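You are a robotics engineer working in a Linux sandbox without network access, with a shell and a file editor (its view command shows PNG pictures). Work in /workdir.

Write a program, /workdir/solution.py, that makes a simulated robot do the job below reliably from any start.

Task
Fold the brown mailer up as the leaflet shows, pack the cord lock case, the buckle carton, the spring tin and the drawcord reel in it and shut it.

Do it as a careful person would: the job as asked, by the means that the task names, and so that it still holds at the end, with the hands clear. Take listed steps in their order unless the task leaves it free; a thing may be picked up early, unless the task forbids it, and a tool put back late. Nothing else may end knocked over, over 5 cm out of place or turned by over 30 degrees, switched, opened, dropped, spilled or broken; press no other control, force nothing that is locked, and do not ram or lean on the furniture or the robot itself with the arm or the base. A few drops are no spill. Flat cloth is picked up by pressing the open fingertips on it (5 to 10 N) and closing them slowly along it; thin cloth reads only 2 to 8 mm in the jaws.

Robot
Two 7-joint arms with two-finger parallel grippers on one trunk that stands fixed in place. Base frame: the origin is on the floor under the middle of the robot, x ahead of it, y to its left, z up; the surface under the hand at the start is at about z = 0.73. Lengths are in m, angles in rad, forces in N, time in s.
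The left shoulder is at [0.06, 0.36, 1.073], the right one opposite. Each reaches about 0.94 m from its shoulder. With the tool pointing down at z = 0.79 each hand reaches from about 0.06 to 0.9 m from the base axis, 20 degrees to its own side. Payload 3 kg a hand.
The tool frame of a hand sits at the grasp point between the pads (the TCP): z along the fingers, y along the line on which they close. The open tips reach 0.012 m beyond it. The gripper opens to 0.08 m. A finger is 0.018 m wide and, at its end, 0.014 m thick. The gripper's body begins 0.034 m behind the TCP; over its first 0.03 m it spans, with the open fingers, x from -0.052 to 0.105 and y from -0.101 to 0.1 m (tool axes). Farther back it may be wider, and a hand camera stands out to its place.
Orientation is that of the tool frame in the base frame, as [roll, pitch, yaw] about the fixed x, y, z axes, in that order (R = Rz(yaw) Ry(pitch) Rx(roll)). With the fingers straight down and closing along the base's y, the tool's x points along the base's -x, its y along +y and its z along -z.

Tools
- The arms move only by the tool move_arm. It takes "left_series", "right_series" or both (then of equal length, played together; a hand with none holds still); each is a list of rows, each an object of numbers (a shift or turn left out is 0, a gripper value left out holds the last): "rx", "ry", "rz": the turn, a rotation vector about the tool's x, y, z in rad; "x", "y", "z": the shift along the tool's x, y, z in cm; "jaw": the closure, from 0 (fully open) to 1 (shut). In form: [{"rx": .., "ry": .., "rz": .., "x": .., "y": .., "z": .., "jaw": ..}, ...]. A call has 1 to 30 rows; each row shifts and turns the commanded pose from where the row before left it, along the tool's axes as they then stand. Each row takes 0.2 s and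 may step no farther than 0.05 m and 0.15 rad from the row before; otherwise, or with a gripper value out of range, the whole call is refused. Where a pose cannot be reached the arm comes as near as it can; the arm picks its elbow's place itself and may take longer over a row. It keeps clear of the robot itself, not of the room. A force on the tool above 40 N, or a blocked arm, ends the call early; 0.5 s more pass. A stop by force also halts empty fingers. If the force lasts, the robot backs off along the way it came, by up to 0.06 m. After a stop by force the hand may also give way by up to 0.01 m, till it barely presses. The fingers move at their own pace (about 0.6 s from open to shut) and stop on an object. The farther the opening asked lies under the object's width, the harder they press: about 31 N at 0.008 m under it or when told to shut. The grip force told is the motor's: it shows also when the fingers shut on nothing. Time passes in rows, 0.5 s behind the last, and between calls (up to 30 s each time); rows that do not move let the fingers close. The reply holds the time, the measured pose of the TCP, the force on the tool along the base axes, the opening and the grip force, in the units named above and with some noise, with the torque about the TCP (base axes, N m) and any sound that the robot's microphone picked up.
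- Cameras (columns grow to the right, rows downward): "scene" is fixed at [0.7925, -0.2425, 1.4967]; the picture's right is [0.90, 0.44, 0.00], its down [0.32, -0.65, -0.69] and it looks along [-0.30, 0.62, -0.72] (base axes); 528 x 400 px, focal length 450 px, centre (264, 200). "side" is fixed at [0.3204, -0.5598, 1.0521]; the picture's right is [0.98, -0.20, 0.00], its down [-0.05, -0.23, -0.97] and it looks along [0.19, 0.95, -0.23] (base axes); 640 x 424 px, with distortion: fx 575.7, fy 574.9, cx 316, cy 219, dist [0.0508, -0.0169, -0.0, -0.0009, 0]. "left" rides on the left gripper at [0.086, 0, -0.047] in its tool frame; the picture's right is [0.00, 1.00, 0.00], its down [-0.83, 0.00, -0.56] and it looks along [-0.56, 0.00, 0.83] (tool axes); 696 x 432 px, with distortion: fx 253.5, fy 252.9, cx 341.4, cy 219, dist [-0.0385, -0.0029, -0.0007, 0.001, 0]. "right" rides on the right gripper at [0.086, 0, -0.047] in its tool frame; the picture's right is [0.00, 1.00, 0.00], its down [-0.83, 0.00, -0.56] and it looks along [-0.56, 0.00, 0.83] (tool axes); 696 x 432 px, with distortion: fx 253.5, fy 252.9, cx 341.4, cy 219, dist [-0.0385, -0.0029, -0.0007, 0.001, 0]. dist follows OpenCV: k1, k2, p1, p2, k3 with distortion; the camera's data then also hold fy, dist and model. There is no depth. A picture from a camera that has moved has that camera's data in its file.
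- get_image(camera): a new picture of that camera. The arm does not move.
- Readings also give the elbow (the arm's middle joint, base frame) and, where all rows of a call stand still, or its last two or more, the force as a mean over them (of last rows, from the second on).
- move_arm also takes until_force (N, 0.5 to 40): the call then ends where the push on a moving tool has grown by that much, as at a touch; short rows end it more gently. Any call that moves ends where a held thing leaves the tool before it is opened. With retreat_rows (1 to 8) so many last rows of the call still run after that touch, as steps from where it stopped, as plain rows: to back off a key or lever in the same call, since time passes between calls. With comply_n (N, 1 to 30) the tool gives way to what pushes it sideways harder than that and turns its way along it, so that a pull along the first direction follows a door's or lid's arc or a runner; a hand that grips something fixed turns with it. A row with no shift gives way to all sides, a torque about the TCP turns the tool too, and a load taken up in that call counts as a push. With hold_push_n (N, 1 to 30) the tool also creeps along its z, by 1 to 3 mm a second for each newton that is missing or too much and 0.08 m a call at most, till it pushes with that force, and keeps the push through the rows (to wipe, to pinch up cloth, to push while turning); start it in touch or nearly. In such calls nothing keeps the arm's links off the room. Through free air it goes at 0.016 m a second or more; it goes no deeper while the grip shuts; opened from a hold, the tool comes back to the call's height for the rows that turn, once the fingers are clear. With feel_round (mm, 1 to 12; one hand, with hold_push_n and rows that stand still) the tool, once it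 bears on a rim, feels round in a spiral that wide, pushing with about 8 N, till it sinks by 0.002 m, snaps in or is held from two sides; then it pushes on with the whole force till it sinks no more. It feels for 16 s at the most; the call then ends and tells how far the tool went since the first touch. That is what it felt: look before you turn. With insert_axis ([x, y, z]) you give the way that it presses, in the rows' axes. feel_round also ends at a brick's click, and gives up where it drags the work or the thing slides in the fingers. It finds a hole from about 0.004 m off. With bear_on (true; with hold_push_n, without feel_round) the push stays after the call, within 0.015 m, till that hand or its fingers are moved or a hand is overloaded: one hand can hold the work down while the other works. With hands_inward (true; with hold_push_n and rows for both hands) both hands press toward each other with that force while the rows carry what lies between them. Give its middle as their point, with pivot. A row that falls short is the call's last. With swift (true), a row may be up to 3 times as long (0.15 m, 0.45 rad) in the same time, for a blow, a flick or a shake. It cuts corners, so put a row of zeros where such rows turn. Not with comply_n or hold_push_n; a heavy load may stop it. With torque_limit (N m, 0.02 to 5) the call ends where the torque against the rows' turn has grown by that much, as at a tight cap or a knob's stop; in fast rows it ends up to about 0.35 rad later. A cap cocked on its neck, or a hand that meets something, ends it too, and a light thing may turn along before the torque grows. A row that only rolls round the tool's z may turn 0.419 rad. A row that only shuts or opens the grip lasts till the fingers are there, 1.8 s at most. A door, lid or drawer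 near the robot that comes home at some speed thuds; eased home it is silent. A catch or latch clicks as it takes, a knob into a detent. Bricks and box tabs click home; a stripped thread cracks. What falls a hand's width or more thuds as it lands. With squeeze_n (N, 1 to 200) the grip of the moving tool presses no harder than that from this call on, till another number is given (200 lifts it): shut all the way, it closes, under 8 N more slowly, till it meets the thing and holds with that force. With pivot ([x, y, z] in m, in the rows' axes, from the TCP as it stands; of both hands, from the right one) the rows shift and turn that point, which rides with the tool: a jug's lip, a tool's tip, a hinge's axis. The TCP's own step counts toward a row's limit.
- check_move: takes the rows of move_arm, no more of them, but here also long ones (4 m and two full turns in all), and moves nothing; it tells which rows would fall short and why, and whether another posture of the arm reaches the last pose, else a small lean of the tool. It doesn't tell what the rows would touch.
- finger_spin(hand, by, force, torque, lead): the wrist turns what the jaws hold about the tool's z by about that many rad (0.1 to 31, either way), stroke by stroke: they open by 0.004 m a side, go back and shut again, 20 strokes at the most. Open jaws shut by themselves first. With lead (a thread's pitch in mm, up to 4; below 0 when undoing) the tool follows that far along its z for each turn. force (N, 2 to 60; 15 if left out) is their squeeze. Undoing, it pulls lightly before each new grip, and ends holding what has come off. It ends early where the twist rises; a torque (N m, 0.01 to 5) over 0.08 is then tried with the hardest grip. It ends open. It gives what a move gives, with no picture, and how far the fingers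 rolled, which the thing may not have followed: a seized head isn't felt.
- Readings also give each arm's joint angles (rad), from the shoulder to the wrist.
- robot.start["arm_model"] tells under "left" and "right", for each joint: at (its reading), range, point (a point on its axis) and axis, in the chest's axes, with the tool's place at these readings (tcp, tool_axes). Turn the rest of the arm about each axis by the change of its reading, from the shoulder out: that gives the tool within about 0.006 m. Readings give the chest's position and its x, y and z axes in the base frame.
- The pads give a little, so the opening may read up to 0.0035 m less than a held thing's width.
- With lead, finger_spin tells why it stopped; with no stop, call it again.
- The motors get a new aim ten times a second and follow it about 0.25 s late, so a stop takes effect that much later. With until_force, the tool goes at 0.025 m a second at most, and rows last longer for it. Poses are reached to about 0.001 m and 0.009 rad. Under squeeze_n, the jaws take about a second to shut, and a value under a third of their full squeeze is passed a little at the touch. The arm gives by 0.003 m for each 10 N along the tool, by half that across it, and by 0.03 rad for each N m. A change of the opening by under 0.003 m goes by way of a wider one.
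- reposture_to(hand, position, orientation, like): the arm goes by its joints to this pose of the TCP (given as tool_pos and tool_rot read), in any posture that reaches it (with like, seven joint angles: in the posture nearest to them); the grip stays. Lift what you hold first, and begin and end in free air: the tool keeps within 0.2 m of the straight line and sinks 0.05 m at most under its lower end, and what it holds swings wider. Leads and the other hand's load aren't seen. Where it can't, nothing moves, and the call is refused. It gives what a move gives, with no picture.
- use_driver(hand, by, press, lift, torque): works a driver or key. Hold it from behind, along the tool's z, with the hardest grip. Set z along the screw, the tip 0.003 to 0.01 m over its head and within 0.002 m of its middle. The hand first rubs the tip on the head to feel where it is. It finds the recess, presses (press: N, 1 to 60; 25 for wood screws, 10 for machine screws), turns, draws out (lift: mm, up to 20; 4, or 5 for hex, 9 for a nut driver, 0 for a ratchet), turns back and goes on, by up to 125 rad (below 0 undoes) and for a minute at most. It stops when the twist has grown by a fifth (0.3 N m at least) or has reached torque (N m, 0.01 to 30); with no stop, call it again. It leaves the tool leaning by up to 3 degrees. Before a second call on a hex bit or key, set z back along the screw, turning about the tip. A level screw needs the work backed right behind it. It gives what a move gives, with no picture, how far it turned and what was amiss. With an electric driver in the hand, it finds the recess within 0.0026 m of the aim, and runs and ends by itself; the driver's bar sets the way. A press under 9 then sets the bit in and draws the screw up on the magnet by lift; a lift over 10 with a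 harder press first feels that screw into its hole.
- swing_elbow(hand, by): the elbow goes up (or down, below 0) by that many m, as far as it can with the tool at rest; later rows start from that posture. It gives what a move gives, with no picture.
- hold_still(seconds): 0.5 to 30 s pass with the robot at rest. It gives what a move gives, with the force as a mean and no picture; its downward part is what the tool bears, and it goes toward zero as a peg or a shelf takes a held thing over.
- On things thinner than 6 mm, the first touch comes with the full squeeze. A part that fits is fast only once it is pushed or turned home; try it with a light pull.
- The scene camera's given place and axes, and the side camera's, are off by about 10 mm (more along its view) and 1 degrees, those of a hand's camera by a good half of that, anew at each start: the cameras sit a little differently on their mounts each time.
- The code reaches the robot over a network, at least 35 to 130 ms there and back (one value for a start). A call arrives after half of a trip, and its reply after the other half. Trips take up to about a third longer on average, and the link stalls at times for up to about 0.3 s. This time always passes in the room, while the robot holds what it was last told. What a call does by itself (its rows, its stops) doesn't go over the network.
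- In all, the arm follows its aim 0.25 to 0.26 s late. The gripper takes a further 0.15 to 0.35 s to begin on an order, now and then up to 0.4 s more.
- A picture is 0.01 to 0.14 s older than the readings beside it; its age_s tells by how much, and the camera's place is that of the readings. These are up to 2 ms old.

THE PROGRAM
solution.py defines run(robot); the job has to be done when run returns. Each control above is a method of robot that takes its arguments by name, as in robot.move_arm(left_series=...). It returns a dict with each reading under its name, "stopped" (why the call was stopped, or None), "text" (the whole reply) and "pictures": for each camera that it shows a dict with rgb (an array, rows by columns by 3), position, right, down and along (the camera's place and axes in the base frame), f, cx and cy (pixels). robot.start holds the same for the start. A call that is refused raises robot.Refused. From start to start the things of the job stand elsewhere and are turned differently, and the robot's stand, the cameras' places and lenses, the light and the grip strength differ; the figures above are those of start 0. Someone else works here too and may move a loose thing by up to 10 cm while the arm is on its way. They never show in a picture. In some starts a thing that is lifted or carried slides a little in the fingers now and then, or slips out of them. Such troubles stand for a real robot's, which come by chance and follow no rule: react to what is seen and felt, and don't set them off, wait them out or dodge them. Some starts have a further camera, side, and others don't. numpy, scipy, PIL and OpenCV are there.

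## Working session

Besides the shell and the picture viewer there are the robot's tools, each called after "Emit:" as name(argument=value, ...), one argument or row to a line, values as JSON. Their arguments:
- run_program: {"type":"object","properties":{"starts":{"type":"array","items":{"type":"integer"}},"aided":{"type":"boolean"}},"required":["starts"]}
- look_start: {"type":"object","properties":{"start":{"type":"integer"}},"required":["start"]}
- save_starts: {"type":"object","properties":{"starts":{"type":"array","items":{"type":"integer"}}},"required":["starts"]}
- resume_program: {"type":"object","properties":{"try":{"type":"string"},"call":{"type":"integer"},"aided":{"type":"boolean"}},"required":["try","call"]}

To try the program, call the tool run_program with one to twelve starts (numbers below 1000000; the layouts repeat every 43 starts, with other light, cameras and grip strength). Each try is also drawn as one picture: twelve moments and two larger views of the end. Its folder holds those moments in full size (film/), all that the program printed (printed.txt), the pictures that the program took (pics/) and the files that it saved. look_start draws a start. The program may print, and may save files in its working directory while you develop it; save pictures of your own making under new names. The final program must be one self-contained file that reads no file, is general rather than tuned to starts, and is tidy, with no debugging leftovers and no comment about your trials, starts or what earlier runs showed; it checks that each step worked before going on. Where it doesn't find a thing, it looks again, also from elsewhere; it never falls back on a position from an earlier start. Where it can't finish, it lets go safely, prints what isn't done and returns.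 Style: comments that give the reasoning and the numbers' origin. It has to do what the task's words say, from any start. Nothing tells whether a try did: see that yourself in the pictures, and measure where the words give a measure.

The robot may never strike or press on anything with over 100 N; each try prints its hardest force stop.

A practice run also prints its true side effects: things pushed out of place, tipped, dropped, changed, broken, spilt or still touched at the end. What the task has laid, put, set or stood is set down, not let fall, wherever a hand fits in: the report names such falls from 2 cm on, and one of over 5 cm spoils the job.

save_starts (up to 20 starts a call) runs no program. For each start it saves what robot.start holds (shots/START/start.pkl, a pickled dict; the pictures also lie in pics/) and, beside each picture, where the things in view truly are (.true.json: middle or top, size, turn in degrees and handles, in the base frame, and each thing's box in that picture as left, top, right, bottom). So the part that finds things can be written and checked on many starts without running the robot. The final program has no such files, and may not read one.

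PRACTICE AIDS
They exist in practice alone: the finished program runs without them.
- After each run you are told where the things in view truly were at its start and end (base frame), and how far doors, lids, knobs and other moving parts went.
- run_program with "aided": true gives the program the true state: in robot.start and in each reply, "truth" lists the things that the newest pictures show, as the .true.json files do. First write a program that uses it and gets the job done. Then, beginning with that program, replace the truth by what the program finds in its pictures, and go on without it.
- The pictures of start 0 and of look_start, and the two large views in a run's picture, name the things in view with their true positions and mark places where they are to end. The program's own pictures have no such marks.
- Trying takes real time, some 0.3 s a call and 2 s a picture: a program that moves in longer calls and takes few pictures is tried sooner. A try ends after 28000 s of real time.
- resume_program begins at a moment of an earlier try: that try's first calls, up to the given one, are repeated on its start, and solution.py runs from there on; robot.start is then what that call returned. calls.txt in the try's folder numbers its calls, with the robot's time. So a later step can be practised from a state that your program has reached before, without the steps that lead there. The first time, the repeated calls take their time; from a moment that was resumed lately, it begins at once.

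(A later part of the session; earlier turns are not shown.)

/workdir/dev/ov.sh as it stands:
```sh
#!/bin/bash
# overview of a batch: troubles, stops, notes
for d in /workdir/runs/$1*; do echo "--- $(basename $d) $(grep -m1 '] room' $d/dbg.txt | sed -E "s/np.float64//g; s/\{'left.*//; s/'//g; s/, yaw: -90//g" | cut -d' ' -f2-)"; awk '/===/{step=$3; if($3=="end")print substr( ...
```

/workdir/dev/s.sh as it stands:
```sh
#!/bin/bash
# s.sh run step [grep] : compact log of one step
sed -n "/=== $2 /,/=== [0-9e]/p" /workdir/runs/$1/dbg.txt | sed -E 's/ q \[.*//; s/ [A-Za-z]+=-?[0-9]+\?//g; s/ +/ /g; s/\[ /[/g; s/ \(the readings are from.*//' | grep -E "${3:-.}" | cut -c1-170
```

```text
truly, at the end (base frame, m): brown mailer middle [0.489, 0.034, 0.731], turned -89.0 degrees; cord lock case middle [0.516, 0.056, 0.744], turned 92.0 degrees; brown mailer inside top [0.493, 0.034, 0.733], turned -89.0 degrees; buckle carton middle [0.469, -0.006, 0.743], turned 92.0 degrees; spring tin middle [0.518, -0.009, 0.743], turned -133.0 degrees; drawcord reel middle [0.463, 0.067, 0.743], turned 151.0 degrees; brown mailer left wall top middle [0.486, 0.124, 0.79], turned to 87.8 degrees (shut 90.0, open 0.0); brown mailer right wall top middle [0.491, -0.056, 0.79], turned to 87.2 degrees (shut 90.0, open 0.0); brown mailer left lid wing middle [0.491, 0.114, 0.768], turned to 96.0 degrees (shut 90.0, open 0.0); brown mailer right lid wing middle [0.495, -0.046, 0.768], turned to 94.4 degrees (shut 90.0, open 0.0); brown mailer left outer wall middle [0.486, 0.128, 0.761], turned to 89.5 degrees (shut 90.0, open 0.0); brown mailer right outer wall middle [0.491, -0.059, 0.761], turned to 89.5 degrees (shut 90.0, open 0.0); brown mailer left inner wall middle [0.486, 0.121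, 0.761], turned to 91.5 degrees (shut 90.0, open 0.0); brown mailer right inner wall middle [0.491, -0.052, 0.761], turned to 92.1 degrees (shut 90.0, open 0.0); brown mailer right front ear middle [0.459, -0.057, 0.76], turned to 89.5 degrees (shut 90.0, open 0.0); brown mailer left back ear middle [0.519, 0.125, 0.76], turned to 89.5 degrees (shut 90.0, open 0.0)
truly, parts that move: brown mailer left back ear turns from 90 (shut) to 0 (open) degrees: 0 at the start, 0 to 145.5 on the way, 89.5 at the end; brown mailer left lid wing turns from 90 (shut) to 0 (open) degrees: 0 at the start, -3.3 to 172 on the way, 96 at the end; brown mailer back wall turns from 90 (shut) to 0 (open) degrees: -0 at the start, -0 to 91.3 on the way, 86.9 at the end; brown mailer lid turns from 90 (shut) to 0 (open) degrees: -0 at the start, -2.4 to 93.5 on the way, 93.5 at the end; brown mailer left outer wall turns from 90 (shut) to 0 (open) degrees: -0 at the start, -0 to 90.4 on the way, 89.5 at the end; brown mailer left wall top turns from 90 (shut) to 0 (open) degrees: 0 at the start, -0.1 to 89.7 on the way, 87.8 at the end; brown mailer tuck flap turns from 90 (shut) to 0 (open) degrees: -0 at the start, -2.6 to 101 on the way, 85.6 at the end; brown mailer left inner wall turns from 90 (shut) to 0 (open) degrees: 0 at the start, 0 to 111.9 on the way, 91.5 at the end
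[378] === end t=768 real 1356 lbe=90 lW=96 B=87? L=94? lO=90

start 44: the program ran to its end; ended at 579 s after 276 calls; force stops 11, the hardest at 46 N; side effects: none; picture: runs/065_start44/film.png
truly, at the start (base frame, m): brown mailer middle [0.407, 0.123, 0.731], turned -76.0 degrees; cord lock case middle [0.71, 0.515, 0.741], turned -104.0 degrees; brown mailer inside top [0.411, 0.124, 0.733], turned -76.0 degrees; buckle carton middle [0.647, 0.332, 0.74], turned 173.0 degrees; spring tin middle [0.52, 0.343, 0.74], turned -155.0 degrees; drawcord reel middle [0.427, 0.523, 0.74], turned 56.0 degrees; brown mailer right back ear middle [0.516, 0.033, 0.731], turned to 0.0 degrees (shut 90.0, open 0.0); brown mailer right lid wing middle [0.596, 0.065, 0.731], turned to 0.0 degrees (shut 90.0, open 0.0); brown mailer right outer wall middle [0.438, 0.004, 0.731], turned to -0.0 degrees (shut 90.0, open 0.0); brown mailer back wall middle [0.489, 0.144, 0.731], turned to -0.0 degrees (shut 90.0, open 0.0); brown mailer right wall top middle [0.446, -0.027, 0.731], turned to 0.0 degrees (shut 90.0, open 0.0); brown mailer right inner wall middle [0.454, -0.058, 0.731], turned to 0.0 degrees (shut 90.0, open 0.0); brown mailer lid middle [0.569, 0.165, 0.731], turned to -0.0 degrees (shut 90.0, open 0.0); brown mailer right front ear middle [0.355, -0.009, 0.731], turned to -0.0 degrees (shut 90.0, open 0.0); brown mailer tuck flap middle [0.646, 0.185, 0.731], turned to -0.0 degrees (shut 90.0, open 0.0); brown mailer front wall middle [0.326, 0.102, 0.731], turned to 0.0 degrees (shut 90.0, open 0.0)
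truly, at the end (base frame, m): brown mailer middle [0.489, 0.097, 0.731], turned -91.0 degrees; cord lock case middle [0.709, 0.475, 0.741], turned -176.0 degrees; brown mailer inside top [0.493, 0.097, 0.733], turned -91.0 degrees; buckle carton middle [0.647, 0.332, 0.74], turned 173.0 degrees; spring tin middle [0.52, 0.343, 0.74], turned -155.0 degrees; drawcord reel middle [0.427, 0.523, 0.74], turned 56.0 degrees; brown mailer tuck flap middle [0.579, 0.096, 0.919], turned to 0.6 degrees (shut 90.0, open 0.0); brown mailer left lid wing middle [0.568, 0.199, 0.842], turned to 0.0 degrees (shut 90.0, open 0.0); brown mailer right lid wing middle [0.565, -0.007, 0.842], turned to 1.1 degrees (shut 90.0, open 0.0); brown mailer lid middle [0.567, 0.096, 0.841], turned to 5.0 degrees (shut 90.0, open 0.0); brown mailer right inner wall middle [0.487, -0.01, 0.802], turned to 37.7 degrees (shut 90.0, open 0.0); brown mailer left inner wall middle [0.491, 0.265, 0.788], turned to 1.0 degrees (shut 90.0, open 0.0); brown mailer right wall top middle [0.487, -0.032, 0.78], turned to 49.0 degrees (shut 90.0, open 0.0); brown mailer right front ear middle [0.44, -0.001, 0.766], turned to 67.3 degrees (shut 90.0, open 0.0); brown mailer left back ear middle [0.529, 0.193, 0.764], turned to 75.3 degrees (shut 90.0, open 0.0); brown mailer left wall top middle [0.491, 0.24, 0.768], turned to 0.9 degrees (shut 90.0, open 0.0)
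truly, parts that move: brown mailer right back ear turns from 90 (shut) to 0 (open) degrees: 0 at the start, -5.8 to 136.8 on the way, 75.7 at the end; brown mailer right lid wing turns from 90 (shut) to 0 (open) degrees: 0 at the start, -0.7 to 1.3 on the way, 1.1 at the end; brown mailer right outer wall turns from 90 (shut) to 0 (open) degrees: -0 at the start, -0.2 to 93.8 on the way, 50.9 at the end; brown mailer back wall turns from 90 (shut) to 0 (open) degrees: -0 at the start, -0.1 to 86.5 on the way, 76 at the end; brown mailer right wall top turns from 90 (shut) to 0 (open) degrees: 0 at the start, -0.4 to 95.2 on the way, 49 at the end; brown mailer right inner wall turns from 90 (shut) to 0 (open) degrees: 0 at the start, 0 to 101.6 on the way, 37.7 at the end; brown mailer lid turns from 90 (shut) to 0 (open) degrees: -0 at the start, -0 to 11.7 on the way, 5 at the end; brown mailer right front ear turns from 90 (shut) to 0 (open) degrees: -0 at the start, -0 to 114 on the way, 67.3 at the end
[276] === end t=579 real 1064 rbe=76? rO=51? B=76? rP=49 rI=

start 45: the program ran to its end; ended at 646 s after 315 calls; force stops 9, the hardest at 48 N; side effects: none; picture: runs/065_start45/film.png
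truly, at the start (base frame, m): brown mailer middle [0.51, 0.026, 0.731], turned -126.0 degrees; cord lock case middle [0.656, 0.269, 0.741], turned 107.0 degrees; brown mailer inside top [0.513, 0.023, 0.733], turned -126.0 degrees; buckle carton middle [0.695, 0.405, 0.74], turned 92.0 degrees; spring tin middle [0.697, 0.487, 0.74], turned -139.0 degrees; drawcord reel middle [0.482, 0.315, 0.74], turned 57.0 degrees; brown mailer back wall middle [0.578, -0.024, 0.731], turned to -0.0 degrees (shut 90.0, open 0.0); brown mailer right back ear middle [0.51, -0.116, 0.731], turned to 0.0 degrees (shut 90.0, open 0.0); brown mailer right outer wall middle [0.438, -0.073, 0.731], turned to -0.0 degrees (shut 90.0, open 0.0); brown mailer front wall middle [0.442, 0.075, 0.731], turned to 0.0 degrees (shut 90.0, open 0.0); brown mailer lid middle [0.645, -0.073, 0.731], turned to -0.0 degrees (shut 90.0, open 0.0); brown mailer right wall top middle [0.419, -0.099, 0.731], turned to 0.0 degrees (shut 90.0, open 0.0); brown mailer left back ear middle [0.644, 0.069, 0.731], turned to 0.0 degrees (shut 90.0, open 0.0); brown mailer left outer wall middle [0.582, 0.125, 0.731], turned to -0.0 degrees (shut 90.0, open 0.0); brown mailer right front ear middle [0.375, -0.018, 0.731], turned to -0.0 degrees (shut 90.0, open 0.0); brown mailer right lid wing middle [0.585, -0.157, 0.731], turned to 0.0 degrees (shut 90.0, open 0.0)
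truly, at the end (base frame, m): brown mailer middle [0.493, 0.044, 0.731], turned -90.0 degrees; cord lock case middle [0.656, 0.269, 0.741], turned 107.0 degrees; brown mailer inside top [0.497, 0.044, 0.733], turned -90.0 degrees; buckle carton middle [0.695, 0.405, 0.74], turned 92.0 degrees; spring tin middle [0.569, 0.421, 0.74], turned -128.0 degrees; drawcord reel middle [0.479, 0.355, 0.74], turned -18.0 degrees; brown mailer tuck flap middle [0.586, 0.043, 0.919], turned to 0.5 degrees (shut 90.0, open 0.0); brown mailer left lid wing middle [0.573, 0.147, 0.842], turned to -0.0 degrees (shut 90.0, open 0.0); brown mailer right lid wing middle [0.572, -0.06, 0.842], turned to -1.3 degrees (shut 90.0, open 0.0); brown mailer lid middle [0.572, 0.043, 0.841], turned to 3.1 degrees (shut 90.0, open 0.0); brown mailer right inner wall middle [0.492, -0.069, 0.802], turned to 76.9 degrees (shut 90.0, open 0.0); brown mailer left inner wall middle [0.494, 0.212, 0.788], turned to 1.0 degrees (shut 90.0, open 0.0); brown mailer right wall top middle [0.492, -0.088, 0.779], turned to 7.6 degrees (shut 90.0, open 0.0); brown mailer right front ear middle [0.444, -0.055, 0.766], turned to 67.9 degrees (shut 90.0, open 0.0); brown mailer left back ear middle [0.533, 0.141, 0.764], turned to 73.6 degrees (shut 90.0, open 0.0); brown mailer left wall top middle [0.494, 0.187, 0.768], turned to 0.9 degrees (shut 90.0, open 0.0)
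truly, parts that move: brown mailer back wall turns from 90 (shut) to 0 (open) degrees: -0 at the start, -0 to 88.7 on the way, 76.3 at the end; brown mailer right back ear turns from 90 (shut) to 0 (open) degrees: 0 at the start, 0 to 144.2 on the way, 75.7 at the end; brown mailer right outer wall turns from 90 (shut) to 0 (open) degrees: -0 at the start, -0 to 92.1 on the way, 50.6 at the end; brown mailer front wall turns from 90 (shut) to 0 (open) degrees: 0 at the start, 0 to 124.9 on the way, 63.6 at the end; brown mailer lid turns from 90 (shut) to 0 (open) degrees: -0 at the start, -0 to 9.2 on the way, 3.1 at the end; brown mailer right wall top turns from 90 (shut) to 0 (open) degrees: 0 at the start, -20.4 to 98.8 on the way, 7.6 at the end; brown mailer left back ear turns from 90 (shut) to 0 (open) degrees: 0 at the start, 0 to 144.8 on the way, 73.6 at the end; brown mailer left outer wall turns from 90 (shut) to 0 (open) degrees: -0 at the start, -0 to 87.7 on the way, 35.3 at the end
[315] === end t=646 real 1133 B=76? rbe=76? rO=51? F=64? L=3

start 46: the program ran to its end; ended at 690 s after 341 calls; force stops 10, the hardest at 48 N; side effects: none; picture: runs/065_start46/film.png
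truly, at the start (base frame, m): brown mailer middle [0.573, 0.222, 0.731], turned 127.0 degrees; cord lock case middle [0.57, 0.44, 0.741], turned 166.0 degrees; brown mailer inside top [0.57, 0.22, 0.733], turned 127.0 degrees; buckle carton middle [0.432, 0.491, 0.74], turned 53.0 degrees; spring tin middle [0.711, 0.405, 0.74], turned -156.0 degrees; drawcord reel middle [0.668, 0.574, 0.74], turned 146.0 degrees; brown mailer right inner wall middle [0.462, 0.372, 0.731], turned to 0.0 degrees (shut 90.0, open 0.0); brown mailer right wall top middle [0.481, 0.346, 0.731], turned to 0.0 degrees (shut 90.0, open 0.0); brown mailer right front ear middle [0.572, 0.363, 0.731], turned to -0.0 degrees (shut 90.0, open 0.0); brown mailer right outer wall middle [0.5, 0.32, 0.731], turned to -0.0 degrees (shut 90.0, open 0.0); brown mailer tuck flap middle [0.375, 0.075, 0.731], turned to -0.0 degrees (shut 90.0, open 0.0); brown mailer lid middle [0.439, 0.122, 0.731], turned to -0.0 degrees (shut 90.0, open 0.0); brown mailer right back ear middle [0.438, 0.264, 0.731], turned to 0.0 degrees (shut 90.0, open 0.0); brown mailer left lid wing middle [0.5, 0.039, 0.731], turned to 0.0 degrees (shut 90.0, open 0.0); liner ring middle [0.475, -0.115, 0.75], turned -90.0 degrees; brown mailer back wall middle [0.505, 0.172, 0.731], turned to -0.0 degrees (shut 90.0, open 0.0)
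truly, at the end (base frame, m): brown mailer middle [0.482, 0.175, 0.731], turned -92.0 degrees; cord lock case middle [0.591, 0.468, 0.741], turned -165.0 degrees; brown mailer inside top [0.486, 0.175, 0.733], turned -92.0 degrees; buckle carton middle [0.432, 0.491, 0.74], turned 53.0 degrees; spring tin middle [0.711, 0.405, 0.74], turned -156.0 degrees; drawcord reel middle [0.668, 0.574, 0.74], turned 146.0 degrees; brown mailer tuck flap middle [0.548, 0.173, 0.922], turned to 0.7 degrees (shut 90.0, open 0.0); brown mailer left lid wing middle [0.548, 0.276, 0.844], turned to -0.6 degrees (shut 90.0, open 0.0); brown mailer lid middle [0.545, 0.173, 0.843], turned to 3.8 degrees (shut 90.0, open 0.0); brown mailer right lid wing middle [0.543, 0.07, 0.844], turned to -1.2 degrees (shut 90.0, open 0.0); brown mailer left inner wall middle [0.485, 0.299, 0.806], turned to 60.3 degrees (shut 90.0, open 0.0); brown mailer right wall top middle [0.479, 0.085, 0.79], turned to 84.5 degrees (shut 90.0, open 0.0); brown mailer left wall top middle [0.485, 0.309, 0.778], turned to 6.0 degrees (shut 90.0, open 0.0); brown mailer right front ear middle [0.448, 0.086, 0.759], turned to 89.5 degrees (shut 90.0, open 0.0); brown mailer left front ear middle [0.453, 0.267, 0.759], turned to 85.8 degrees (shut 90.0, open 0.0); brown mailer left back ear middle [0.518, 0.268, 0.762], turned to 81.1 degrees (shut 90.0, open 0.0)
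truly, parts that move: brown mailer right inner wall turns from 90 (shut) to 0 (open) degrees: 0 at the start, 0 to 110.2 on the way, 94.8 at the end; brown mailer right wall top turns from 90 (shut) to 0 (open) degrees: 0 at the start, -0.4 to 98 on the way, 84.5 at the end; brown mailer right front ear turns from 90 (shut) to 0 (open) degrees: -0 at the start, -0.3 to 95 on the way, 89.5 at the end; brown mailer right outer wall turns from 90 (shut) to 0 (open) degrees: -0 at the start, -0.1 to 92.3 on the way, 89.5 at the end; brown mailer tuck flap turns from 90 (shut) to 0 (open) degrees: -0 at the start, -0 to 2.1 on the way, 0.7 at the end; brown mailer lid turns from 90 (shut) to 0 (open) degrees: -0 at the start, -0 to 11 on the way, 3.8 at the end; brown mailer right back ear turns from 90 (shut) to 0 (open) degrees: 0 at the start, 0 to 144.8 on the way, 89.4 at the end; brown mailer left lid wing turns from 90 (shut) to 0 (open) degrees: 0 at the start, -0.9 to 1.1 on the way, -0.6 at the end
[341] === end t=690 real 1311 rI=95? rP=84 rfe=90 rO=90? L=4

start 47: the program ran to its end; ended at 819 s after 401 calls; force stops 0; side effects: none; picture: runs/065_start47/film.png
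truly, at the start (base frame, m): brown mailer middle [0.5, 0.119, 0.731], turned -157.0 degrees; cord lock case middle [0.672, 0.325, 0.741], turned -88.0 degrees; brown mailer inside top [0.501, 0.115, 0.733], turned -157.0 degrees; buckle carton middle [0.426, 0.284, 0.74], turned 79.0 degrees; spring tin middle [0.731, 0.405, 0.74], turned -178.0 degrees; drawcord reel middle [0.593, 0.369, 0.74], turned 145.0 degrees; brown mailer left lid wing middle [0.661, 0.004, 0.731], turned to 0.0 degrees (shut 90.0, open 0.0); brown mailer left back ear middle [0.637, 0.087, 0.731], turned to 0.0 degrees (shut 90.0, open 0.0); brown mailer front wall middle [0.467, 0.196, 0.731], turned to 0.0 degrees (shut 90.0, open 0.0); brown mailer back wall middle [0.533, 0.041, 0.731], turned to -0.0 degrees (shut 90.0, open 0.0); brown mailer lid middle [0.565, -0.035, 0.731], turned to -0.0 degrees (shut 90.0, open 0.0); brown mailer left outer wall middle [0.612, 0.167, 0.731], turned to -0.0 degrees (shut 90.0, open 0.0); brown mailer left front ear middle [0.572, 0.24, 0.731], turned to -0.0 degrees (shut 90.0, open 0.0); brown mailer left wall top middle [0.642, 0.179, 0.731], turned to 0.0 degrees (shut 90.0, open 0.0); mailer leaflet middle [0.906, 0.04, 0.863], turned -90.0 degrees; brown mailer tuck flap middle [0.596, -0.108, 0.731], turned to -0.0 degrees (shut 90.0, open 0.0)
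truly, at the end (base frame, m): brown mailer middle [0.487, 0.034, 0.732], turned -90.0 degrees; cord lock case middle [0.515, 0.057, 0.744], turned -89.0 degrees; brown mailer inside top [0.491, 0.034, 0.733], turned -90.0 degrees; buckle carton middle [0.466, -0.007, 0.743], turned 91.0 degrees; spring tin middle [0.516, 0.004, 0.743], turned -109.0 degrees; drawcord reel middle [0.464, 0.066, 0.743], turned -124.0 degrees; brown mailer left wall top middle [0.487, 0.124, 0.789], turned to 94.9 degrees (shut 90.0, open 0.0); brown mailer right wall top middle [0.488, -0.056, 0.789], turned to 93.1 degrees (shut 90.0, open 0.0); brown mailer left lid wing middle [0.489, 0.114, 0.767], turned to 95.4 degrees (shut 90.0, open 0.0); brown mailer left outer wall middle [0.487, 0.128, 0.761], turned to 89.6 degrees (shut 90.0, open 0.0); brown mailer right lid wing middle [0.49, -0.046, 0.767], turned to 94.7 degrees (shut 90.0, open 0.0); brown mailer right outer wall middle [0.488, -0.06, 0.761], turned to 89.5 degrees (shut 90.0, open 0.0); brown mailer left inner wall middle [0.487, 0.121, 0.76], turned to 85.3 degrees (shut 90.0, open 0.0); brown mailer left front ear middle [0.455, 0.124, 0.76], turned to 89.5 degrees (shut 90.0, open 0.0); brown mailer left back ear middle [0.518, 0.124, 0.76], turned to 89.5 degrees (shut 90.0, open 0.0); brown mailer right inner wall middle [0.488, -0.052, 0.761], turned to 86.2 degrees (shut 90.0, open 0.0)
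truly, parts that move: brown mailer left lid wing turns from 90 (shut) to 0 (open) degrees: 0 at the start, -3.6 to 172 on the way, 95.4 at the end; brown mailer left back ear turns from 90 (shut) to 0 (open) degrees: 0 at the start, -0.1 to 147.4 on the way, 89.5 at the end; brown mailer front wall turns from 90 (shut) to 0 (open) degrees: 0 at the start, 0 to 124.5 on the way, 89.2 at the end; brown mailer back wall turns from 90 (shut) to 0 (open) degrees: -0 at the start, -0.1 to 91.3 on the way, 88.8 at the end; brown mailer lid turns from 90 (shut) to 0 (open) degrees: -0 at the start, -3 to 92.5 on the way, 92.5 at the end; brown mailer left outer wall turns from 90 (shut) to 0 (open) degrees: -0 at the start, -0 to 90.4 on the way, 89.6 at the end; brown mailer left front ear turns from 90 (shut) to 0 (open) degrees: -0 at the start, -0.2 to 90 on the way, 89.5 at the end; brown mailer left wall top turns from 90 (shut) to 0 (open) degrees: 0 at the start, 0 to 95 on the way, 94.9 at the end
[401] === end t=818 real 1413 lW=95 lbe=90 F=89? B=89? L=92?

start 48: the program ran to its end; ended at 617 s after 299 calls; force stops 9, the hardest at 47 N; side effects: none; picture: runs/065_start48/film.png
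truly, at the start (base frame, m): brown mailer middle [0.419, 0.108, 0.731], turned -68.0 degrees; cord lock case middle [0.624, 0.379, 0.741], turned -35.0 degrees; brown mailer inside top [0.423, 0.11, 0.733], turned -68.0 degrees; buckle carton middle [0.571, 0.492, 0.74], turned 54.0 degrees; spring tin middle [0.387, 0.368, 0.74], turned 53.0 degrees; drawcord reel middle [0.531, 0.365, 0.74], turned 25.0 degrees; brown mailer right back ear middle [0.54, 0.034, 0.731], turned to 0.0 degrees (shut 90.0, open 0.0); brown mailer right outer wall middle [0.466, -0.005, 0.731], turned to -0.0 degrees (shut 90.0, open 0.0); brown mailer back wall middle [0.498, 0.141, 0.731], turned to -0.0 degrees (shut 90.0, open 0.0); brown mailer right wall top middle [0.479, -0.035, 0.731], turned to 0.0 degrees (shut 90.0, open 0.0); brown mailer right inner wall middle [0.491, -0.064, 0.731], turned to 0.0 degrees (shut 90.0, open 0.0); brown mailer right front ear middle [0.386, -0.029, 0.731], turned to -0.0 degrees (shut 90.0, open 0.0); brown mailer right lid wing middle [0.614, 0.077, 0.731], turned to 0.0 degrees (shut 90.0, open 0.0); brown mailer front wall middle [0.342, 0.076, 0.731], turned to 0.0 degrees (shut 90.0, open 0.0); brown mailer lid middle [0.574, 0.172, 0.731], turned to -0.0 degrees (shut 90.0, open 0.0); brown mailer left back ear middle [0.453, 0.246, 0.731], turned to 0.0 degrees (shut 90.0, open 0.0)
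truly, at the end (base frame, m): brown mailer middle [0.491, 0.146, 0.731], turned -90.0 degrees; cord lock case middle [0.624, 0.379, 0.741], turned -35.0 degrees; brown mailer inside top [0.495, 0.146, 0.733], turned -90.0 degrees; buckle carton middle [0.571, 0.492, 0.74], turned 54.0 degrees; spring tin middle [0.38, 0.399, 0.74], turned 98.0 degrees; drawcord reel middle [0.454, 0.495, 0.74], turned -50.0 degrees; brown mailer tuck flap middle [0.581, 0.146, 0.919], turned to 0.5 degrees (shut 90.0, open 0.0); brown mailer left lid wing middle [0.569, 0.249, 0.842], turned to 0.3 degrees (shut 90.0, open 0.0); brown mailer right lid wing middle [0.569, 0.042, 0.842], turned to 0.3 degrees (shut 90.0, open 0.0); brown mailer lid middle [0.569, 0.146, 0.841], turned to 5.2 degrees (shut 90.0, open 0.0); brown mailer right inner wall middle [0.491, 0.038, 0.802], turned to 36.9 degrees (shut 90.0, open 0.0); brown mailer right wall top middle [0.491, 0.016, 0.78], turned to 50.7 degrees (shut 90.0, open 0.0); brown mailer left inner wall middle [0.491, 0.315, 0.785], turned to 0.9 degrees (shut 90.0, open 0.0); brown mailer right front ear middle [0.444, 0.046, 0.766], turned to 67.8 degrees (shut 90.0, open 0.0); brown mailer left back ear middle [0.53, 0.242, 0.764], turned to 73.3 degrees (shut 90.0, open 0.0); brown mailer right back ear middle [0.53, 0.05, 0.764], turned to 75.5 degrees (shut 90.0, open 0.0)
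truly, parts that move: brown mailer right back ear turns from 90 (shut) to 0 (open) degrees: 0 at the start, 0 to 144.7 on the way, 75.5 at the end; brown mailer right outer wall turns from 90 (shut) to 0 (open) degrees: -0 at the start, -0.1 to 92.4 on the way, 50.8 at the end; brown mailer back wall turns from 90 (shut) to 0 (open) degrees: -0 at the start, -0.1 to 87.7 on the way, 75.9 at the end; brown mailer right wall top turns from 90 (shut) to 0 (open) degrees: 0 at the start, -0.5 to 96.6 on the way, 50.7 at the end; brown mailer right inner wall turns from 90 (shut) to 0 (open) degrees: 0 at the start, 0 to 102.7 on the way, 36.9 at the end; brown mailer right front ear turns from 90 (shut) to 0 (open) degrees: -0 at the start, -0 to 118.7 on the way, 67.8 at the end; brown mailer right lid wing turns from 90 (shut) to 0 (open) degrees: 0 at the start, -0.8 to 1.2 on the way, 0.3 at the end; brown mailer front wall turns from 90 (shut) to 0 (open) degrees: 0 at the start, 0 to 124.5 on the way, 63.9 at the end
[299] === end t=617 real 1130 rbe=76? rO=51? B=76? rP=51 rI=

start 50: the program ran to its end; ended at 817 s after 437 calls; force stops 0; side effects: sample cord was dropped, not set down; drawcord reel was let fall 7 cm into its place; picture: runs/065_start50/film.png
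truly, at the start (base frame, m): brown mailer middle [0.448, 0.136, 0.731], turned -129.0 degrees; cord lock case middle [0.523, 0.563, 0.741], turned -129.0 degrees; brown mailer inside top [0.451, 0.134, 0.733], turned -129.0 degrees; buckle carton middle [0.379, 0.383, 0.74], turned -155.0 degrees; spring tin middle [0.374, 0.572, 0.74], turned -115.0 degrees; drawcord reel middle [0.479, 0.475, 0.74], turned -149.0 degrees; brown mailer tuck flap middle [0.64, -0.018, 0.731], turned to -0.0 degrees (shut 90.0, open 0.0); brown mailer lid middle [0.578, 0.031, 0.731], turned to -0.0 degrees (shut 90.0, open 0.0); brown mailer left lid wing middle [0.644, 0.112, 0.731], turned to 0.0 degrees (shut 90.0, open 0.0); brown mailer right lid wing middle [0.515, -0.05, 0.731], turned to 0.0 degrees (shut 90.0, open 0.0); brown mailer back wall middle [0.514, 0.083, 0.731], turned to -0.0 degrees (shut 90.0, open 0.0); mailer leaflet middle [0.832, 0.155, 0.863], turned -90.0 degrees; brown mailer left back ear middle [0.584, 0.173, 0.731], turned to 0.0 degrees (shut 90.0, open 0.0); brown mailer right back ear middle [0.441, -0.005, 0.731], turned to 0.0 degrees (shut 90.0, open 0.0); separator drum middle [0.594, -0.265, 0.774], turned -104.0 degrees; liner ring middle [0.425, -0.165, 0.75], turned -90.0 degrees
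truly, at the end (base frame, m): brown mailer middle [0.476, 0.135, 0.731], turned -91.0 degrees; cord lock case middle [0.506, 0.157, 0.744], turned -90.0 degrees; brown mailer inside top [0.48, 0.135, 0.733], turned -91.0 degrees; buckle carton middle [0.454, 0.098, 0.743], turned 89.0 degrees; spring tin middle [0.502, 0.092, 0.743], turned 160.0 degrees; drawcord reel middle [0.453, 0.191, 0.743], turned -149.0 degrees; brown mailer left wall top middle [0.477, 0.226, 0.79], turned to 87.4 degrees (shut 90.0, open 0.0); brown mailer right wall top middle [0.475, 0.045, 0.79], turned to 83.3 degrees (shut 90.0, open 0.0); brown mailer left lid wing middle [0.479, 0.216, 0.768], turned to 93.4 degrees (shut 90.0, open 0.0); brown mailer left outer wall middle [0.477, 0.229, 0.761], turned to 89.5 degrees (shut 90.0, open 0.0); brown mailer left inner wall middle [0.477, 0.222, 0.761], turned to 91.9 degrees (shut 90.0, open 0.0); brown mailer right lid wing middle [0.477, 0.055, 0.768], turned to 94.1 degrees (shut 90.0, open 0.0); brown mailer right outer wall middle [0.475, 0.042, 0.761], turned to 89.5 degrees (shut 90.0, open 0.0); brown mailer left back ear middle [0.509, 0.225, 0.76], turned to 89.5 degrees (shut 90.0, open 0.0); brown mailer left front ear middle [0.446, 0.226, 0.759], turned to 89.5 degrees (shut 90.0, open 0.0); brown mailer right inner wall middle [0.475, 0.049, 0.762], turned to 96.0 degrees (shut 90.0, open 0.0)
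truly, parts that move: brown mailer tuck flap turns from 90 (shut) to 0 (open) degrees: -0 at the start, -2.2 to 106.1 on the way, 87.6 at the end; brown mailer lid turns from 90 (shut) to 0 (open) degrees: -0 at the start, -0 to 91.7 on the way, 91.7 at the end; brown mailer left lid wing turns from 90 (shut) to 0 (open) degrees: 0 at the start, -1.9 to 172 on the way, 93.4 at the end; brown mailer right lid wing turns from 90 (shut) to 0 (open) degrees: 0 at the start, -1 to 172 on the way, 94.1 at the end; brown mailer back wall turns from 90 (shut) to 0 (open) degrees: -0 at the start, -0 to 91.3 on the way, 89 at the end; brown mailer left back ear turns from 90 (shut) to 0 (open) degrees: 0 at the start, 0 to 146.5 on the way, 89.5 at the end; brown mailer right back ear turns from 90 (shut) to 0 (open) degrees: 0 at the start, 0 to 142.8 on the way, 89.5 at the end; brown mailer left outer wall turns from 90 (shut) to 0 (open) degrees: -0 at the start, -0 to 90.4 on the way, 89.5 at the end
[437] === end t=817 real 1437 T=88? L=92? lW=93 rW=94 B=89?
```

```bash
cd /workdir; dev/ov.sh 065 | cut -c1-150 | grep -v "passed its limit"; dev/s.sh 065_start47 9 | cut -c1-130 | sed -n 8,40p;  dev/s.sh 065_start50 10 | cut -c1-130 | grep -E "fallen|draw_into|SPOT|pack|INJ"
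```

```text
--- 065_start17 room 354.0 550.0 800.0 {x: 420, y: 30.0} {x: 490, y: 30.0} 
  7: [190] STOP stopped in row 3 (right hand): the held thing left the tool
  15: bending the right wing: the right wing stands at 124 degrees
[361] === end t=732 real 1344 F=89? rfe=90 rO=90 rP=86 B=89? lfe=90? rbe=90? rI=93 lO=90 lP=88 lbe=90 lI=91 lW=94 L=92? rW=94 T=87? M(-0,-1,1) y-0 t0
--- 065_start29 room 356.0 552.0 836.0 {x: 420, y: 32.0} {x: 491.0, y: 32.0} 
  7: [199] STOP stopped in row 8 (right hand): the held thing left the tool
  7: [200] STOP stopped in row 1 (right hand): the held thing left the tool
  7: [203] STOP stopped in row 2 (right hand): the held thing left the tool
  7: [216] STOP stopped in row 3 (right hand): the held thing left the tool
  8: [242] STOP stopped in row 8 (left hand): the held thing left the tool
  8: [243] STOP stopped in row 2 (left hand): the held thing left the tool
[377] === end t=760 real 1309 rbe=90? rO=90 rP=93 rI=86 rW=95 B=86? rfe=90? L=95? F=89? lfe=90 lO=90 lbe=89 T=84? lP=94 lI=85 lW=94 M(1,-1,1) y-0 t0
--- 065_start30 room 256.0 600.0 680.0 {x: (339.0), y: 80.0} {x: (474.0), y: 80.0} 
  1: making room: the spring tin is not in the jaws
  5: folding in the left ears: the left outer wall stands at 2 degrees
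  8: [269] STOP stopped in row 1 (left hand): the held thing left the tool
  15: bending the right wing: the right wing stands at 122 degrees
[419] === end t=864 real 1519 B=86? F=89? rO=90 rbe=90? rP=94 rfe=90? lO=90 lbe=90 L=94? lfe=90 lW=93 lP=95 lI=85 T=85? rW=95 rI=86 M(1,-2,2) y1 t0
--- 065_start32 room 356.0 550.0 812.0 {x: 420, y: 30.0} {x: 491.0, y: 30.0} 
  7: [190] STOP stopped in row 1 (right hand): the held thing left the tool
[357] === end t=744 real 1329 B=87? rbe=90? rO=90 L=95? rW=94 rP=86 rI=94 F=89? rfe=90? lbe=90 lO=90 lP=89 lfe=90 lI=90 lW=94 T=84? M(1,-1,1) y1 t0
--- 065_start40 room 304.0 548.0 766.0 {x: 420, y: 28.0} {x: 490, y: 28.0} 
  7: [210] STOP stopped in row 1 (right hand): the held thing left the tool
  8: [241] STOP stopped in row 1 (left hand): the held thing left the tool
  16: shutting the lid: the lid has not stayed shut
  16: shutting the lid: the lid has not stayed shut
  16: shutting the lid: the lid has not stayed shut
  16: shutting the lid: the lid has not stayed shut
  16: Not done: shutting the lid
[444] === end t=908 real 1557 lI=94? lP=85 lfe=90? lO=90 lbe=90? F=91? rfe=90 B=91? rI=95 lW=94 rO=90 rbe=90? rP=84 L=56 rW=94 T=42 M(-0,0,1) y-0 t0
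--- 065_start42 room 256.0 552.0 746.0 {x: (411.0), y: 32.0} {x: 490, y: 32.0} 
  3: bending the back crease: the front stands at 62 degrees
  8: [244] STOP stopped in row 1 (left hand): the held thing left the tool
  8: [246] STOP stopped in row 3 (left hand): the held thing left the tool
[378] === end t=768 real 1356 lbe=90 lW=96 B=87? L=94? lO=90 lP=88 T=86? lI=92 rW=94 F=89? lfe=90? rO=90 rbe=90? rfe=90 rP=87 rI=92 M(1,-1,1) y-1 t0
--- 065_start44 room 306.0 600.0 762.0 {x: 420, y: 80.0} {x: 490, y: 80.0} 
  7: rolling in the right wall: INJECTED curl
  7: Not done: rolling in the right wall
[276] === end t=579 real 1064 rbe=76? rO=51? B=76? rP=49 rI=38 L=5 rfe=67 F=64? lbe=75 lO=37? lfe=67? M(-5,-3,1) y-0 t0
--- 065_start45 room 354.0 552.0 836.0 {x: 420, y: 32.0} {x: 490, y: 32.0} 
  1: making room: the spring tin is not in the jaws
  7: rolling in the right wall: INJECTED curl
  7: Not done: rolling in the right wall
[315] === end t=646 real 1133 B=76? rbe=76? rO=51? F=64? L=3 rP=8 lbe=74 lO=35? rfe=68 lfe=68? rI=77 M(-12,3,1) y0 t0
--- 065_start46 room 306.0 700.0 800.0 {x: 420, y: 180.0} {x: 490, y: 180.0} 
  7: [231] STOP stopped in row 1 (right hand): the held thing left the tool
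  8: rolling in the left wall: INJECTED curl
  8: Not done: rolling in the left wall
[341] === end t=690 real 1311 rI=95? rP=84 rfe=90 rO=90? L=4 rbe=89? B=84? lbe=81 lO=46? lP=6 lI=60 F=89? lfe=86 M(2,-1,1) y-0 t0
--- 065_start47 room 354.0 552.0 808.0 {x: 420, y: 32.0} {x: 490, y: 32.0} 
  9: packing the spring tin: INJECTED drop
[401] === end t=818 real 1413 lW=95 lbe=90 F=89? B=89? L=92? lO=90 lfe=90 lP=95 T=87? rO=90 rfe=90? rbe=90? rP=93 rW=95 rI=86 lI=85 M(-0,-2,2) y-1 t0
--- 065_start48 room 254.0 648.0 724.0 {x: (383.0), y: 128.0} {x: 490, y: 128.0} 
  7: rolling in the right wall: INJECTED curl
  7: Not done: rolling in the right wall
[299] === end t=617 real 1130 rbe=76? rO=51? B=76? rP=51 rI=37 rfe=68 F=64? L=5 lbe=73 lO=34? lfe=67? M(-4,-2,1) y0 t0
--- 065_start50 room 256.0 650.0 724.0 {x: (389.0), y: 130.0} {x: 490, y: 130.0} 
  7: [228] STOP stopped in row 2 (right hand): the held thing left the tool
  8: [261] STOP stopped in row 1 (left hand): the held thing left the tool
  10: packing the cord lock case: INJECTED drop
  12: packing the drawcord reel: INJECTED drop
[437] === end t=817 real 1437 T=88? L=92? lW=93 rW=94 B=89? lbe=90 rbe=90? lO=90 lP=87 F=89? lfe=90 lI=92 rO=90 rP=83 rI=96 rfe=90? M(0,-1,1) y-0 t0
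[260] cut:2234 l [-370 249 57] e [-0.2 0.7 0.1] F [0.5 0.4 0.2] w 39.5 | lbe=89 B=84 lO=90 lfe=90 lP=88 lI=91 M(1,-1,1) y0 t0
[261] cut:2233 l [-68 -22 97] e [3.2 -0.5 -2.5] F [-0.5 -0.3 -0.3] w 39.5 | lbe=89 F=90 B=84 lO=90 lfe=90 lP=88 lI=91 M(1,-1,1) y0
[262] cut:2233 l [-68 -22 97] e [3.1 -0.4 -2.5] F [0.4 0.5 0.8] w 79.6 | lbe=89 F=90 B=84 lO=90 lfe=90 lP=88 lI=92 M(1,-1,1) y0 t0
packing the spring tin: INJECTED drop
[263] release:992 l [-68 -22 172] e [-0.3 1.5 2. ] F [0.7 0.2 -0.5] w 79.6 | lbe=89 F=90 B=84 lO=90 lfe=90 lP=88 lI=92 M(1,-1,1) y
[264] let_go:1001 l [-68 -22 300] e [1. 0.6 1.2] F [-0.6 -0.1 0.6] w 79.6 | lbe=89 F=90 lO=90 lfe=90 lP=88 lI=92 M(1,-1,1) y0 t0
[265] swing l cost 0.5 [0.4 -0.3 -0.1 2.5 -0. 1. -1.3] 
[266] swing r cost 0.4 [0.5 -0.2 -0.1 2.4 -0. 1. -1.1] 
[268] LOOK lr 0.97 err(-0.3,1.3) -0.2 B85(+1) L1(-0) rP88(+6) rI92(-5)
[269] swing l cost 0.5 [0.6 -0.1 0.1 2.3 0. 1. 0.7] 
[270] LOOK l 0.90 err(-0.1,0.4) -0.2 rP88(+6) rI92(-5)
[271] approach:976 l [-20 -30 312] e [-0.4 -0. 0.4] F [0.6 0.5 -0.6] w 79.6 | F=90 lO=90 lfe=90 lP=88 rP=82 lI=92 M(0,-0,1) y0 t0
[0] fallen_in [-58. -22. 0.]
[273] draw_into_place:1315 l [-58 -23 62] e [-0.9 0.9 -1.8] F [-0. -0.5 -0.5] w 5.2 | lbe=89 F=90 B=84 lO=90 lfe=90 lP=88 rI=97 lI
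[274] draw_into_place:1316 l [-58 -23 35] e [-0.7 -0.8 0.6] F [1.2 -0. -0.6] w 5.2 | lbe=89 F=90 B=84 lO=90 lfe=90 lP=88 rI=97 lI=
[275] press:760 l [-58 -23 33] e [-0.8 -0.8 2. ] F [0.2 -2.2 4.4] w 5.2 | lbe=89 F=90 B=84 lO=90 lfe=90 lP=88 rI=97 lI=92 M(-1,-1,
[276] draw_into_place:1319 l [33 -22 102] e [-0.8 0.4 1.1] F [-0.3 -0.2 0.2] w 5.2 | F=90 B=84 rO=90 rfe=90 rbe=89 rP=82 rI=97 M(-
[277] swing:857 l [33 -22 300] e [-2.5 0.5 0.9] F [0.4 -0.8 1.1] w 5.2 | F=90 lP=88 rO=90 rfe=90 rP=82 rI=97 M(-1,-1,1) y-1 t0
[279] swing l cost 4.2 [0.6 -0.1 0.1 2.3 0. 1. 0.7] 
[280] LOOK l 0.95 err(-0.0,1.0) 0.5 rP88(+6) rI92(-5)
[281] approach:976 l [-20 -30 312] e [0.2 -0.4 -1.4] F [0.9 0.6 -0.7] w 5.2 | F=90 lO=90 lfe=90 lP=88 rP=82 lI=92 M(0,-1,1) y-1 t0
[0] fallen_in [27. -6. 0.]
[283] swing r cost 0.2 [-0.1 -1. 0. 2.8 0. 1.4 -0.1] 
[284] swing l cost 0.4 [0.9 0. -0.1 2.1 0. 1. 0.7] DIFFERS [0.6 0. 0.2 2.1 -0. 1. 0.7]
[285] LOOK l 0.95 err(0.3,0.6) 0.6 rP88(+6) rI92(-5)
[286] approach:976 l [33 -22 102] e [-0.8 0.1 -2.7] F [-0.1 -0.4 0. ] w 5.2 | F=90 B=84 lP=88 rO=90 rfe=90 rbe=89 rP=82 rI=97 M(-0
[287] pack:1337 l [47 -3 30] e [0.1 1.2 -1.5] F [-0.3 -0.1 -0.7] w 14.4 | F=90 B=84 rO=90 rfe=90 rbe=89 rP=82 rI=97 lI=92 M(-0,-1,
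[288] pack:1339 l [47 -30 300] e [-2.6 -2.3 -2.7] F [-0.3 -0.1 0. ] w 14.4 | F=90 lP=88 rO=90 rfe=90 rP=82 rI=97 M(-0,-1,1) y-1 t0
[289] LOOK l 0.98 err(0.1,0.7) 0.6 rP88(+6) rI92(-5)
[289] === 10 packing the cord lock case t=600 real 1101
[293] === 10 packing the cord lock case t=572 real 1091
[296] SPOT cord lock case (588,526) err(-0.5,1.2) 1 score 0.67
packing the cord lock case: INJECTED drop
[0] fallen_in [-9. -21. 0.]
[313] draw_into_place:1315 l [-9 -21 62] e [-2. -0.2 0. ] F [-0.1 -0.6 -0.4] w 5.1 | L=4 B=84 lbe=89 lO=90 lP=87 F=90 lfe=90 lI=92
[314] draw_into_place:1316 l [-9 -21 37] e [-0.8 0.4 0.9] F [-0.1 0.2 0.2] w 5.1 | B=84 lbe=89 lO=90 lP=87 F=90 lfe=90 lI=92 rP=83
[316] draw_into_place:1319 l [-22 -22 102] e [0.2 -1.2 0.6] F [-0.1 -0.6 -0.2] w 5.1 | L=4 B=84 lbe=89 lO=90 lP=87 F=90 lfe=90 lI=
[0] fallen_in [-16. -12. 0.]
[322] draw_into_place:1315 l [-16 -12 62] e [-0. 1. 0.2] F [-0.3 -0.3 0.3] w 5.1 | L=4 B=84 lbe=89 lO=90 lP=87 F=90 lfe=90 lI=92 r
[323] draw_into_place:1316 l [-16 -12 37] e [1. 0.1 0.5] F [0.9 0.1 1.1] w 5.1 | L=4 B=84 lbe=89 lO=90 lP=87 F=90 lfe=90 lI=92 rI=
[326] draw_into_place:1319 l [-22 -22 102] e [-0.3 0. 0.3] F [-0.7 0.2 -0.5] w 5.1 | L=4 B=84 lbe=89 lO=90 lP=87 F=90 lfe=90 lI=92
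[0] fallen_in [-20. -6. 0.]
[335] pack:1337 l [-22 -3 30] e [-0.4 -0.2 -0.9] F [-0.3 0.4 0.3] w 20.0 | L=4 B=84 lbe=89 lO=90 lP=87 F=90 lfe=90 lI=92 rO=90 rI=
[336] pack:1339 l [-22 -30 300] e [0.6 -0.1 -1.2] F [-0.3 0.3 -0.3] w 20.0 | L=4 lO=90 lP=87 F=90 lfe=90 lI=92 rP=83 M(0,-1,1) y-0
[337] === 11 packing the buckle carton t=636 real 1168
```

```bash
cd /workdir; dev/s.sh 065_start40 16 | cut -c1-170 | head -40; for r in 44 46; do echo; dev/s.sh 065_start$r $((r==44?7:8)) | sed -n '/INJECTED/,$p' | grep -E "push_curled|seat_wall|STOP|LOOK lr" | cut -c1-180 | head -7; done
```

```text
[350] === 16 shutting the lid t=715 real 1274
[351] swing r cost 0.3 [0.5 0.1 -0.2 2.2 0.7 0.8 1.4] 
[352] LOOK r 0.99 err(1.5,1.4) -0.4 rP88(+4) rI92(-4) T49(+3)
[353] approach:976 r [137 83 160] e [-0.2 -0.4 0.4] F [0.9 -0.7 0.9] w 0.0 | lI=92 lP=87 lfe=90 lO=90 lbe=90 F=90 B=89 lW=94 rW=94 M(-1,-1,1) y0 t0
[354] shut_lid:2018 r [77 83 160] e [-0.3 -0.8 -0.7] F [-0.2 1.1 -0.4] w 0.0 | lI=92 lP=87 lfe=90 lO=90 lbe=90 B=89 lW=94 rW=94 T=47 M(-1,-1,1) y0 t0
[355] shut_lid:2019 r [77 -8 118] e [0. -1.1 -0. ] F [-1.8 0.4 2.1] w 0.0 | lI=92 lP=87 lfe=90 lO=90 lbe=90 rI=95 lW=94 rP=84 L=58 rW=94 M(-1,-1,1) y0 t0
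[356] shut_lid:2020 r [117 40 186] e [-0.3 -0.4 0.5] F [-0.5 0.8 -0.3] w 0.0 | lI=92 lP=87 lfe=90 lO=90 lbe=90 F=90 B=91 lW=94 L=28 rW=94 M(-0,-1,1) y0 t0
[357] swing:857 r [117 40 252] e [0.1 -0.3 0.1] F [-0.3 -0.5 -0.3] w 0.0 | lI=92 lP=87 lfe=90 lO=90 lbe=90 F=90 B=91 lW=94 L=28 T=47 M(-0,-1,1) y0 t0
[358] swing r cost 4.2 [-0.5 0.7 1.4 2. -0.8 1.1 -0.4] 
[359] LOOK r 1.00 err(-0.3,-0.1) -0.3 rP88(+4) rI92(-3)
[360] approach:976 r [0 12 207] e [-0.4 -0.4 -0.4] F [0.6 -0.5 0.4] w 59.9 | lI=92 lP=87 lfe=90 lO=90 lbe=90 F=90 B=91 lW=94 L=28 T=47 M(0,0,1) y0 t0
[362] shut_lid:2030 r [0 -33 87] e [-1.4 -1. 10.2] F [4.1 -2.9 27.2] w 44.0 | lI=92 lP=87 lfe=90 lO=90 lbe=90 F=90 lW=94 L=69 rW=94 T=94 M(0,1,1) y0 t0
[363] shut_lid:2033 r [0 -38 80] e [0.2 -0.3 0.5] F [0.4 1.6 1.6] w 49.9 | lI=92 lP=87 lfe=90 lO=90 lbe=90 F=91 lW=94 L=87 rW=94 T=53 M(0,1,1) y0 t0
[364] shut_lid:2036 r [0 -55 72] e [-0.8 2.5 4.2] F [1.1 5. 9.7] w 50.7 | lI=92 lP=87 lfe=90 lO=90 lbe=90 F=91 lW=94 L=86 rW=94 T=44 M(0,0,1) y0 t0
[366] shut_lid:2038 r [0 -55 245] e [0.4 -0.9 -0.1] F [-0. -1.5 -0.3] w 49.9 | lI=92 lP=87 lfe=90 lO=90 lbe=90 F=91 B=91 lW=94 L=52 T=42 M(0,0,1) y0 t0
[367] release:992 l [-160 -1 91] e [0.4 -0.1 0.8] F [-0.5 -0.8 -0.2] w 80.3 | lI=92 lP=87 lfe=90 lO=90 lbe=90 F=91 B=91 lW=94 L=52 T=42 M(5,-1,1) y-1 t0
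[368] shut_lid:2040 l [-160 -1 245] e [-0.1 0.9 0.4] F [0.6 0.6 0.5] w 80.3 | lI=92 lP=87 lfe=90 lO=90 F=91 lW=94 rP=84 L=52 rW=94 T=42 M(5,-1,1) y-1 t0
[369] swing l cost 0.6 [0.4 -0.3 -0.1 2.5 -0. 1. -1.2] 
[370] swing r cost 0.5 [0.3 -0.2 0.1 2.4 0. 1. -1.2] 
[372] LOOK lr 0.95 err(0.2,-0.7) -0.1 B92(+0) L52(-0) rP88(+4) rI92(-3) T41(-1)
shutting the lid: the lid has not stayed shut
[373] swing l cost 0.1 [0.4 -0.3 -0.1 2.5 -0. 1. -1.2] 
[374] swing r cost 0.2 [0.3 -0.2 0.1 2.4 0. 1. -1.2] 
[376] LOOK lr 0.96 err(0.2,-0.7) -0.1 B92(+0) L52(-0) rP88(+4) rI92(-3) T41(-1)
[377] swing l cost 0.5 [0.2 -0. 0.1 2.5 1. 0.7 1.1] 
[378] LOOK l 0.99 err(-2.5,0.3) -0.3 rP88(+4) rI92(-3)
[379] approach:976 l [-151 -1 102] e [-0.7 0.6 0.9] F [1.2 0.2 0.4] w 76.1 | lI=92 lP=87 lfe=90 lO=90 lbe=90 F=91 B=91 lW=94 L=52 T=42 M(2,-0,1) y0 t0
[380] hold_ledge:1936 l [-101 -1 72] e [0.2 -0.3 0.7] F [-0.1 0.3 0.4] w 76.1 | lI=92 lP=87 lfe=90 lO=90 lbe=90 F=91 B=91 lW=94 L=52 T=42 M(2,-0,1) y0 t0
[381] hold_ledge:1937 l [-101 -1 64] e [0.1 -0.1 5.8] F [-1.9 -4.4 18.6] w 76.2 | lI=93 lP=87 lfe=90 lO=90 lbe=90 F=91 B=91 lW=94 L=52 T=42 M(2,-0,1) y0 t0
[382] swing r cost 2.3 [-0.5 0.7 1.3 2.1 -0.8 1. -0.3] 
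[383] LOOK r 0.97 err(0.3,0.5) -0.0 rP88(+4) rI92(-3)
[384] approach:976 r [0 -29 164] e [0.2 -0.2 -0.4] F [0.4 0.8 -0.2] w 59.9 | lI=93 lP=86 lfe=90 lO=90 lbe=90 B=91 lW=94 L=52 rW=94 T=42 M(-0,-0,1) y0 t0
[386] shut_lid:2030 r [0 -33 87] e [-0.3 -0.7 1.5] F [1.4 -3.3 5.2] w 41.9 | lI=94 lP=86 lfe=90 lO=90 lbe=90 F=91 lW=94 L=89 rW=94 T=51 M(-0,4,1) y1 t0
[387] shut_lid:2033 r [0 -38 80] e [-0.1 -0.1 0.2] F [-0.4 0.8 2.1] w 49.7 | lI=94 lP=86 lfe=90 lO=90 lbe=90 F=91 lW=94 L=89 rW=94 T=48 M(-0,4,1) y1 t0
[388] shut_lid:2036 r [0 -55 72] e [-0. 3. 3.6] F [1. 6.5 8.7] w 50.6 | lI=94 lP=86 lfe=90 lO=90 lbe=90 F=91 lW=94 L=86 rW=94 T=42 M(-0,2,1) y0 t0
[390] shut_lid:2038 r [0 -55 206] e [0.2 -0.4 -2. ] F [0.7 0.2 -0.1] w 50.0 | lI=94 lP=86 lfe=90 lO=90 lbe=90 F=91 B=91 lW=94 L=54 T=42 M(-0,2,1) y0 t0
[391] release:992 l [-160 -1 91] e [-0.1 -0.3 0.6] F [0.1 0.2 0.2] w 79.9 | lI=94 lP=86 lfe=90 lO=90 lbe=90 F=91 lW=94 L=54 rW=94 T=42 M(3,1,1) y0 t0
[392] shut_lid:2040 l [-160 -1 206] e [-0.1 0.5 0.2] F [0.4 0.7 -0.8] w 79.9 | lI=94 lP=86 lfe=90 lO=90 F=91 lW=94 rP=84 L=54 rW=94 T=42 M(3,1,1) y0 t0
[393] swing l cost 0.6 [0.4 -0.3 -0.1 2.5 -0. 1. -1.2] 
[394] swing r cost 0.5 [0.3 -0.2 0.1 2.4 0. 1. -1.2] 

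[196] LOOK lr 0.91 err(-0.4,1.3) -0.2 F71(+0) R-0(-0) B77(+1) L4(-1) lfe73(+6) lO37(+2) rO50(+1) rP47(-4) rI64(+35)
[208] push_curled:1788 r [61 -22 72] e [0.6 0.2 0.5] F [1.5 -0.4 -0.1] w 80.1 | rbe=89 rO=86 rP=51 rI=30 L=6 rfe=88 F=65 M(-1,-2,2) y-0 t0
[209] STOP stopped in row 14 (right hand): the force on the tool passed its limit at 40 N
[211] push_curled:1789 r [72 -22 47] e [-1.1 0.2 12.6] F [4.9 -9.2 29.4] w 58.8 | rbe=89 rO=83 rP=5 rI=101 L=5 rfe=86 F=65 M(-2,-2,1) y-0 t0
[212] STOP stopped in row 4 (right hand): the force on the tool passed its limit at 44 N
[214] STOP stopped in row 7 (right hand): the force on the tool passed its limit at 46 N
[216] STOP stopped in row 7 (right hand): the force on the tool passed its limit at 44 N

[268] LOOK lr 0.92 err(-0.5,-0.5) 0.0 F90(+1) R1(+1) B83(-1) L8(+4) lbe73(-8) lfe73(-13) lO50(+0) rP88(+4) rI92(-3) lP18(-32) lI64(+35)
[278] push_curled:1788 l [-61 -12 72] e [-1.3 -0.5 -0. ] F [-0.4 0.5 0.2] w 79.8 | rI=95 rP=84 rfe=90 rO=90 lbe=89 lO=86 lP=50 lI=30 F=90 lfe=89 M(1,-1,2) y1 t0
[279] STOP stopped in row 14 (left hand): the force on the tool passed its limit at 40 N
[281] push_curled:1789 l [-72 -12 47] e [-0.5 1.1 12.3] F [-4.5 -6.8 33.4] w 55.7 | rI=95 rP=84 rfe=90 rO=90 lbe=88 lO=83 lP=6 lI=102 F=90 lfe=89 M(2,-1,1) y-0 t0
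[282] STOP stopped in row 3 (left hand): the force on the tool passed its limit at 43 N
[284] STOP stopped in row 6 (left hand): the force on the tool passed its limit at 43 N
[286] STOP stopped in row 6 (left hand): the force on the tool passed its limit at 43 N
```

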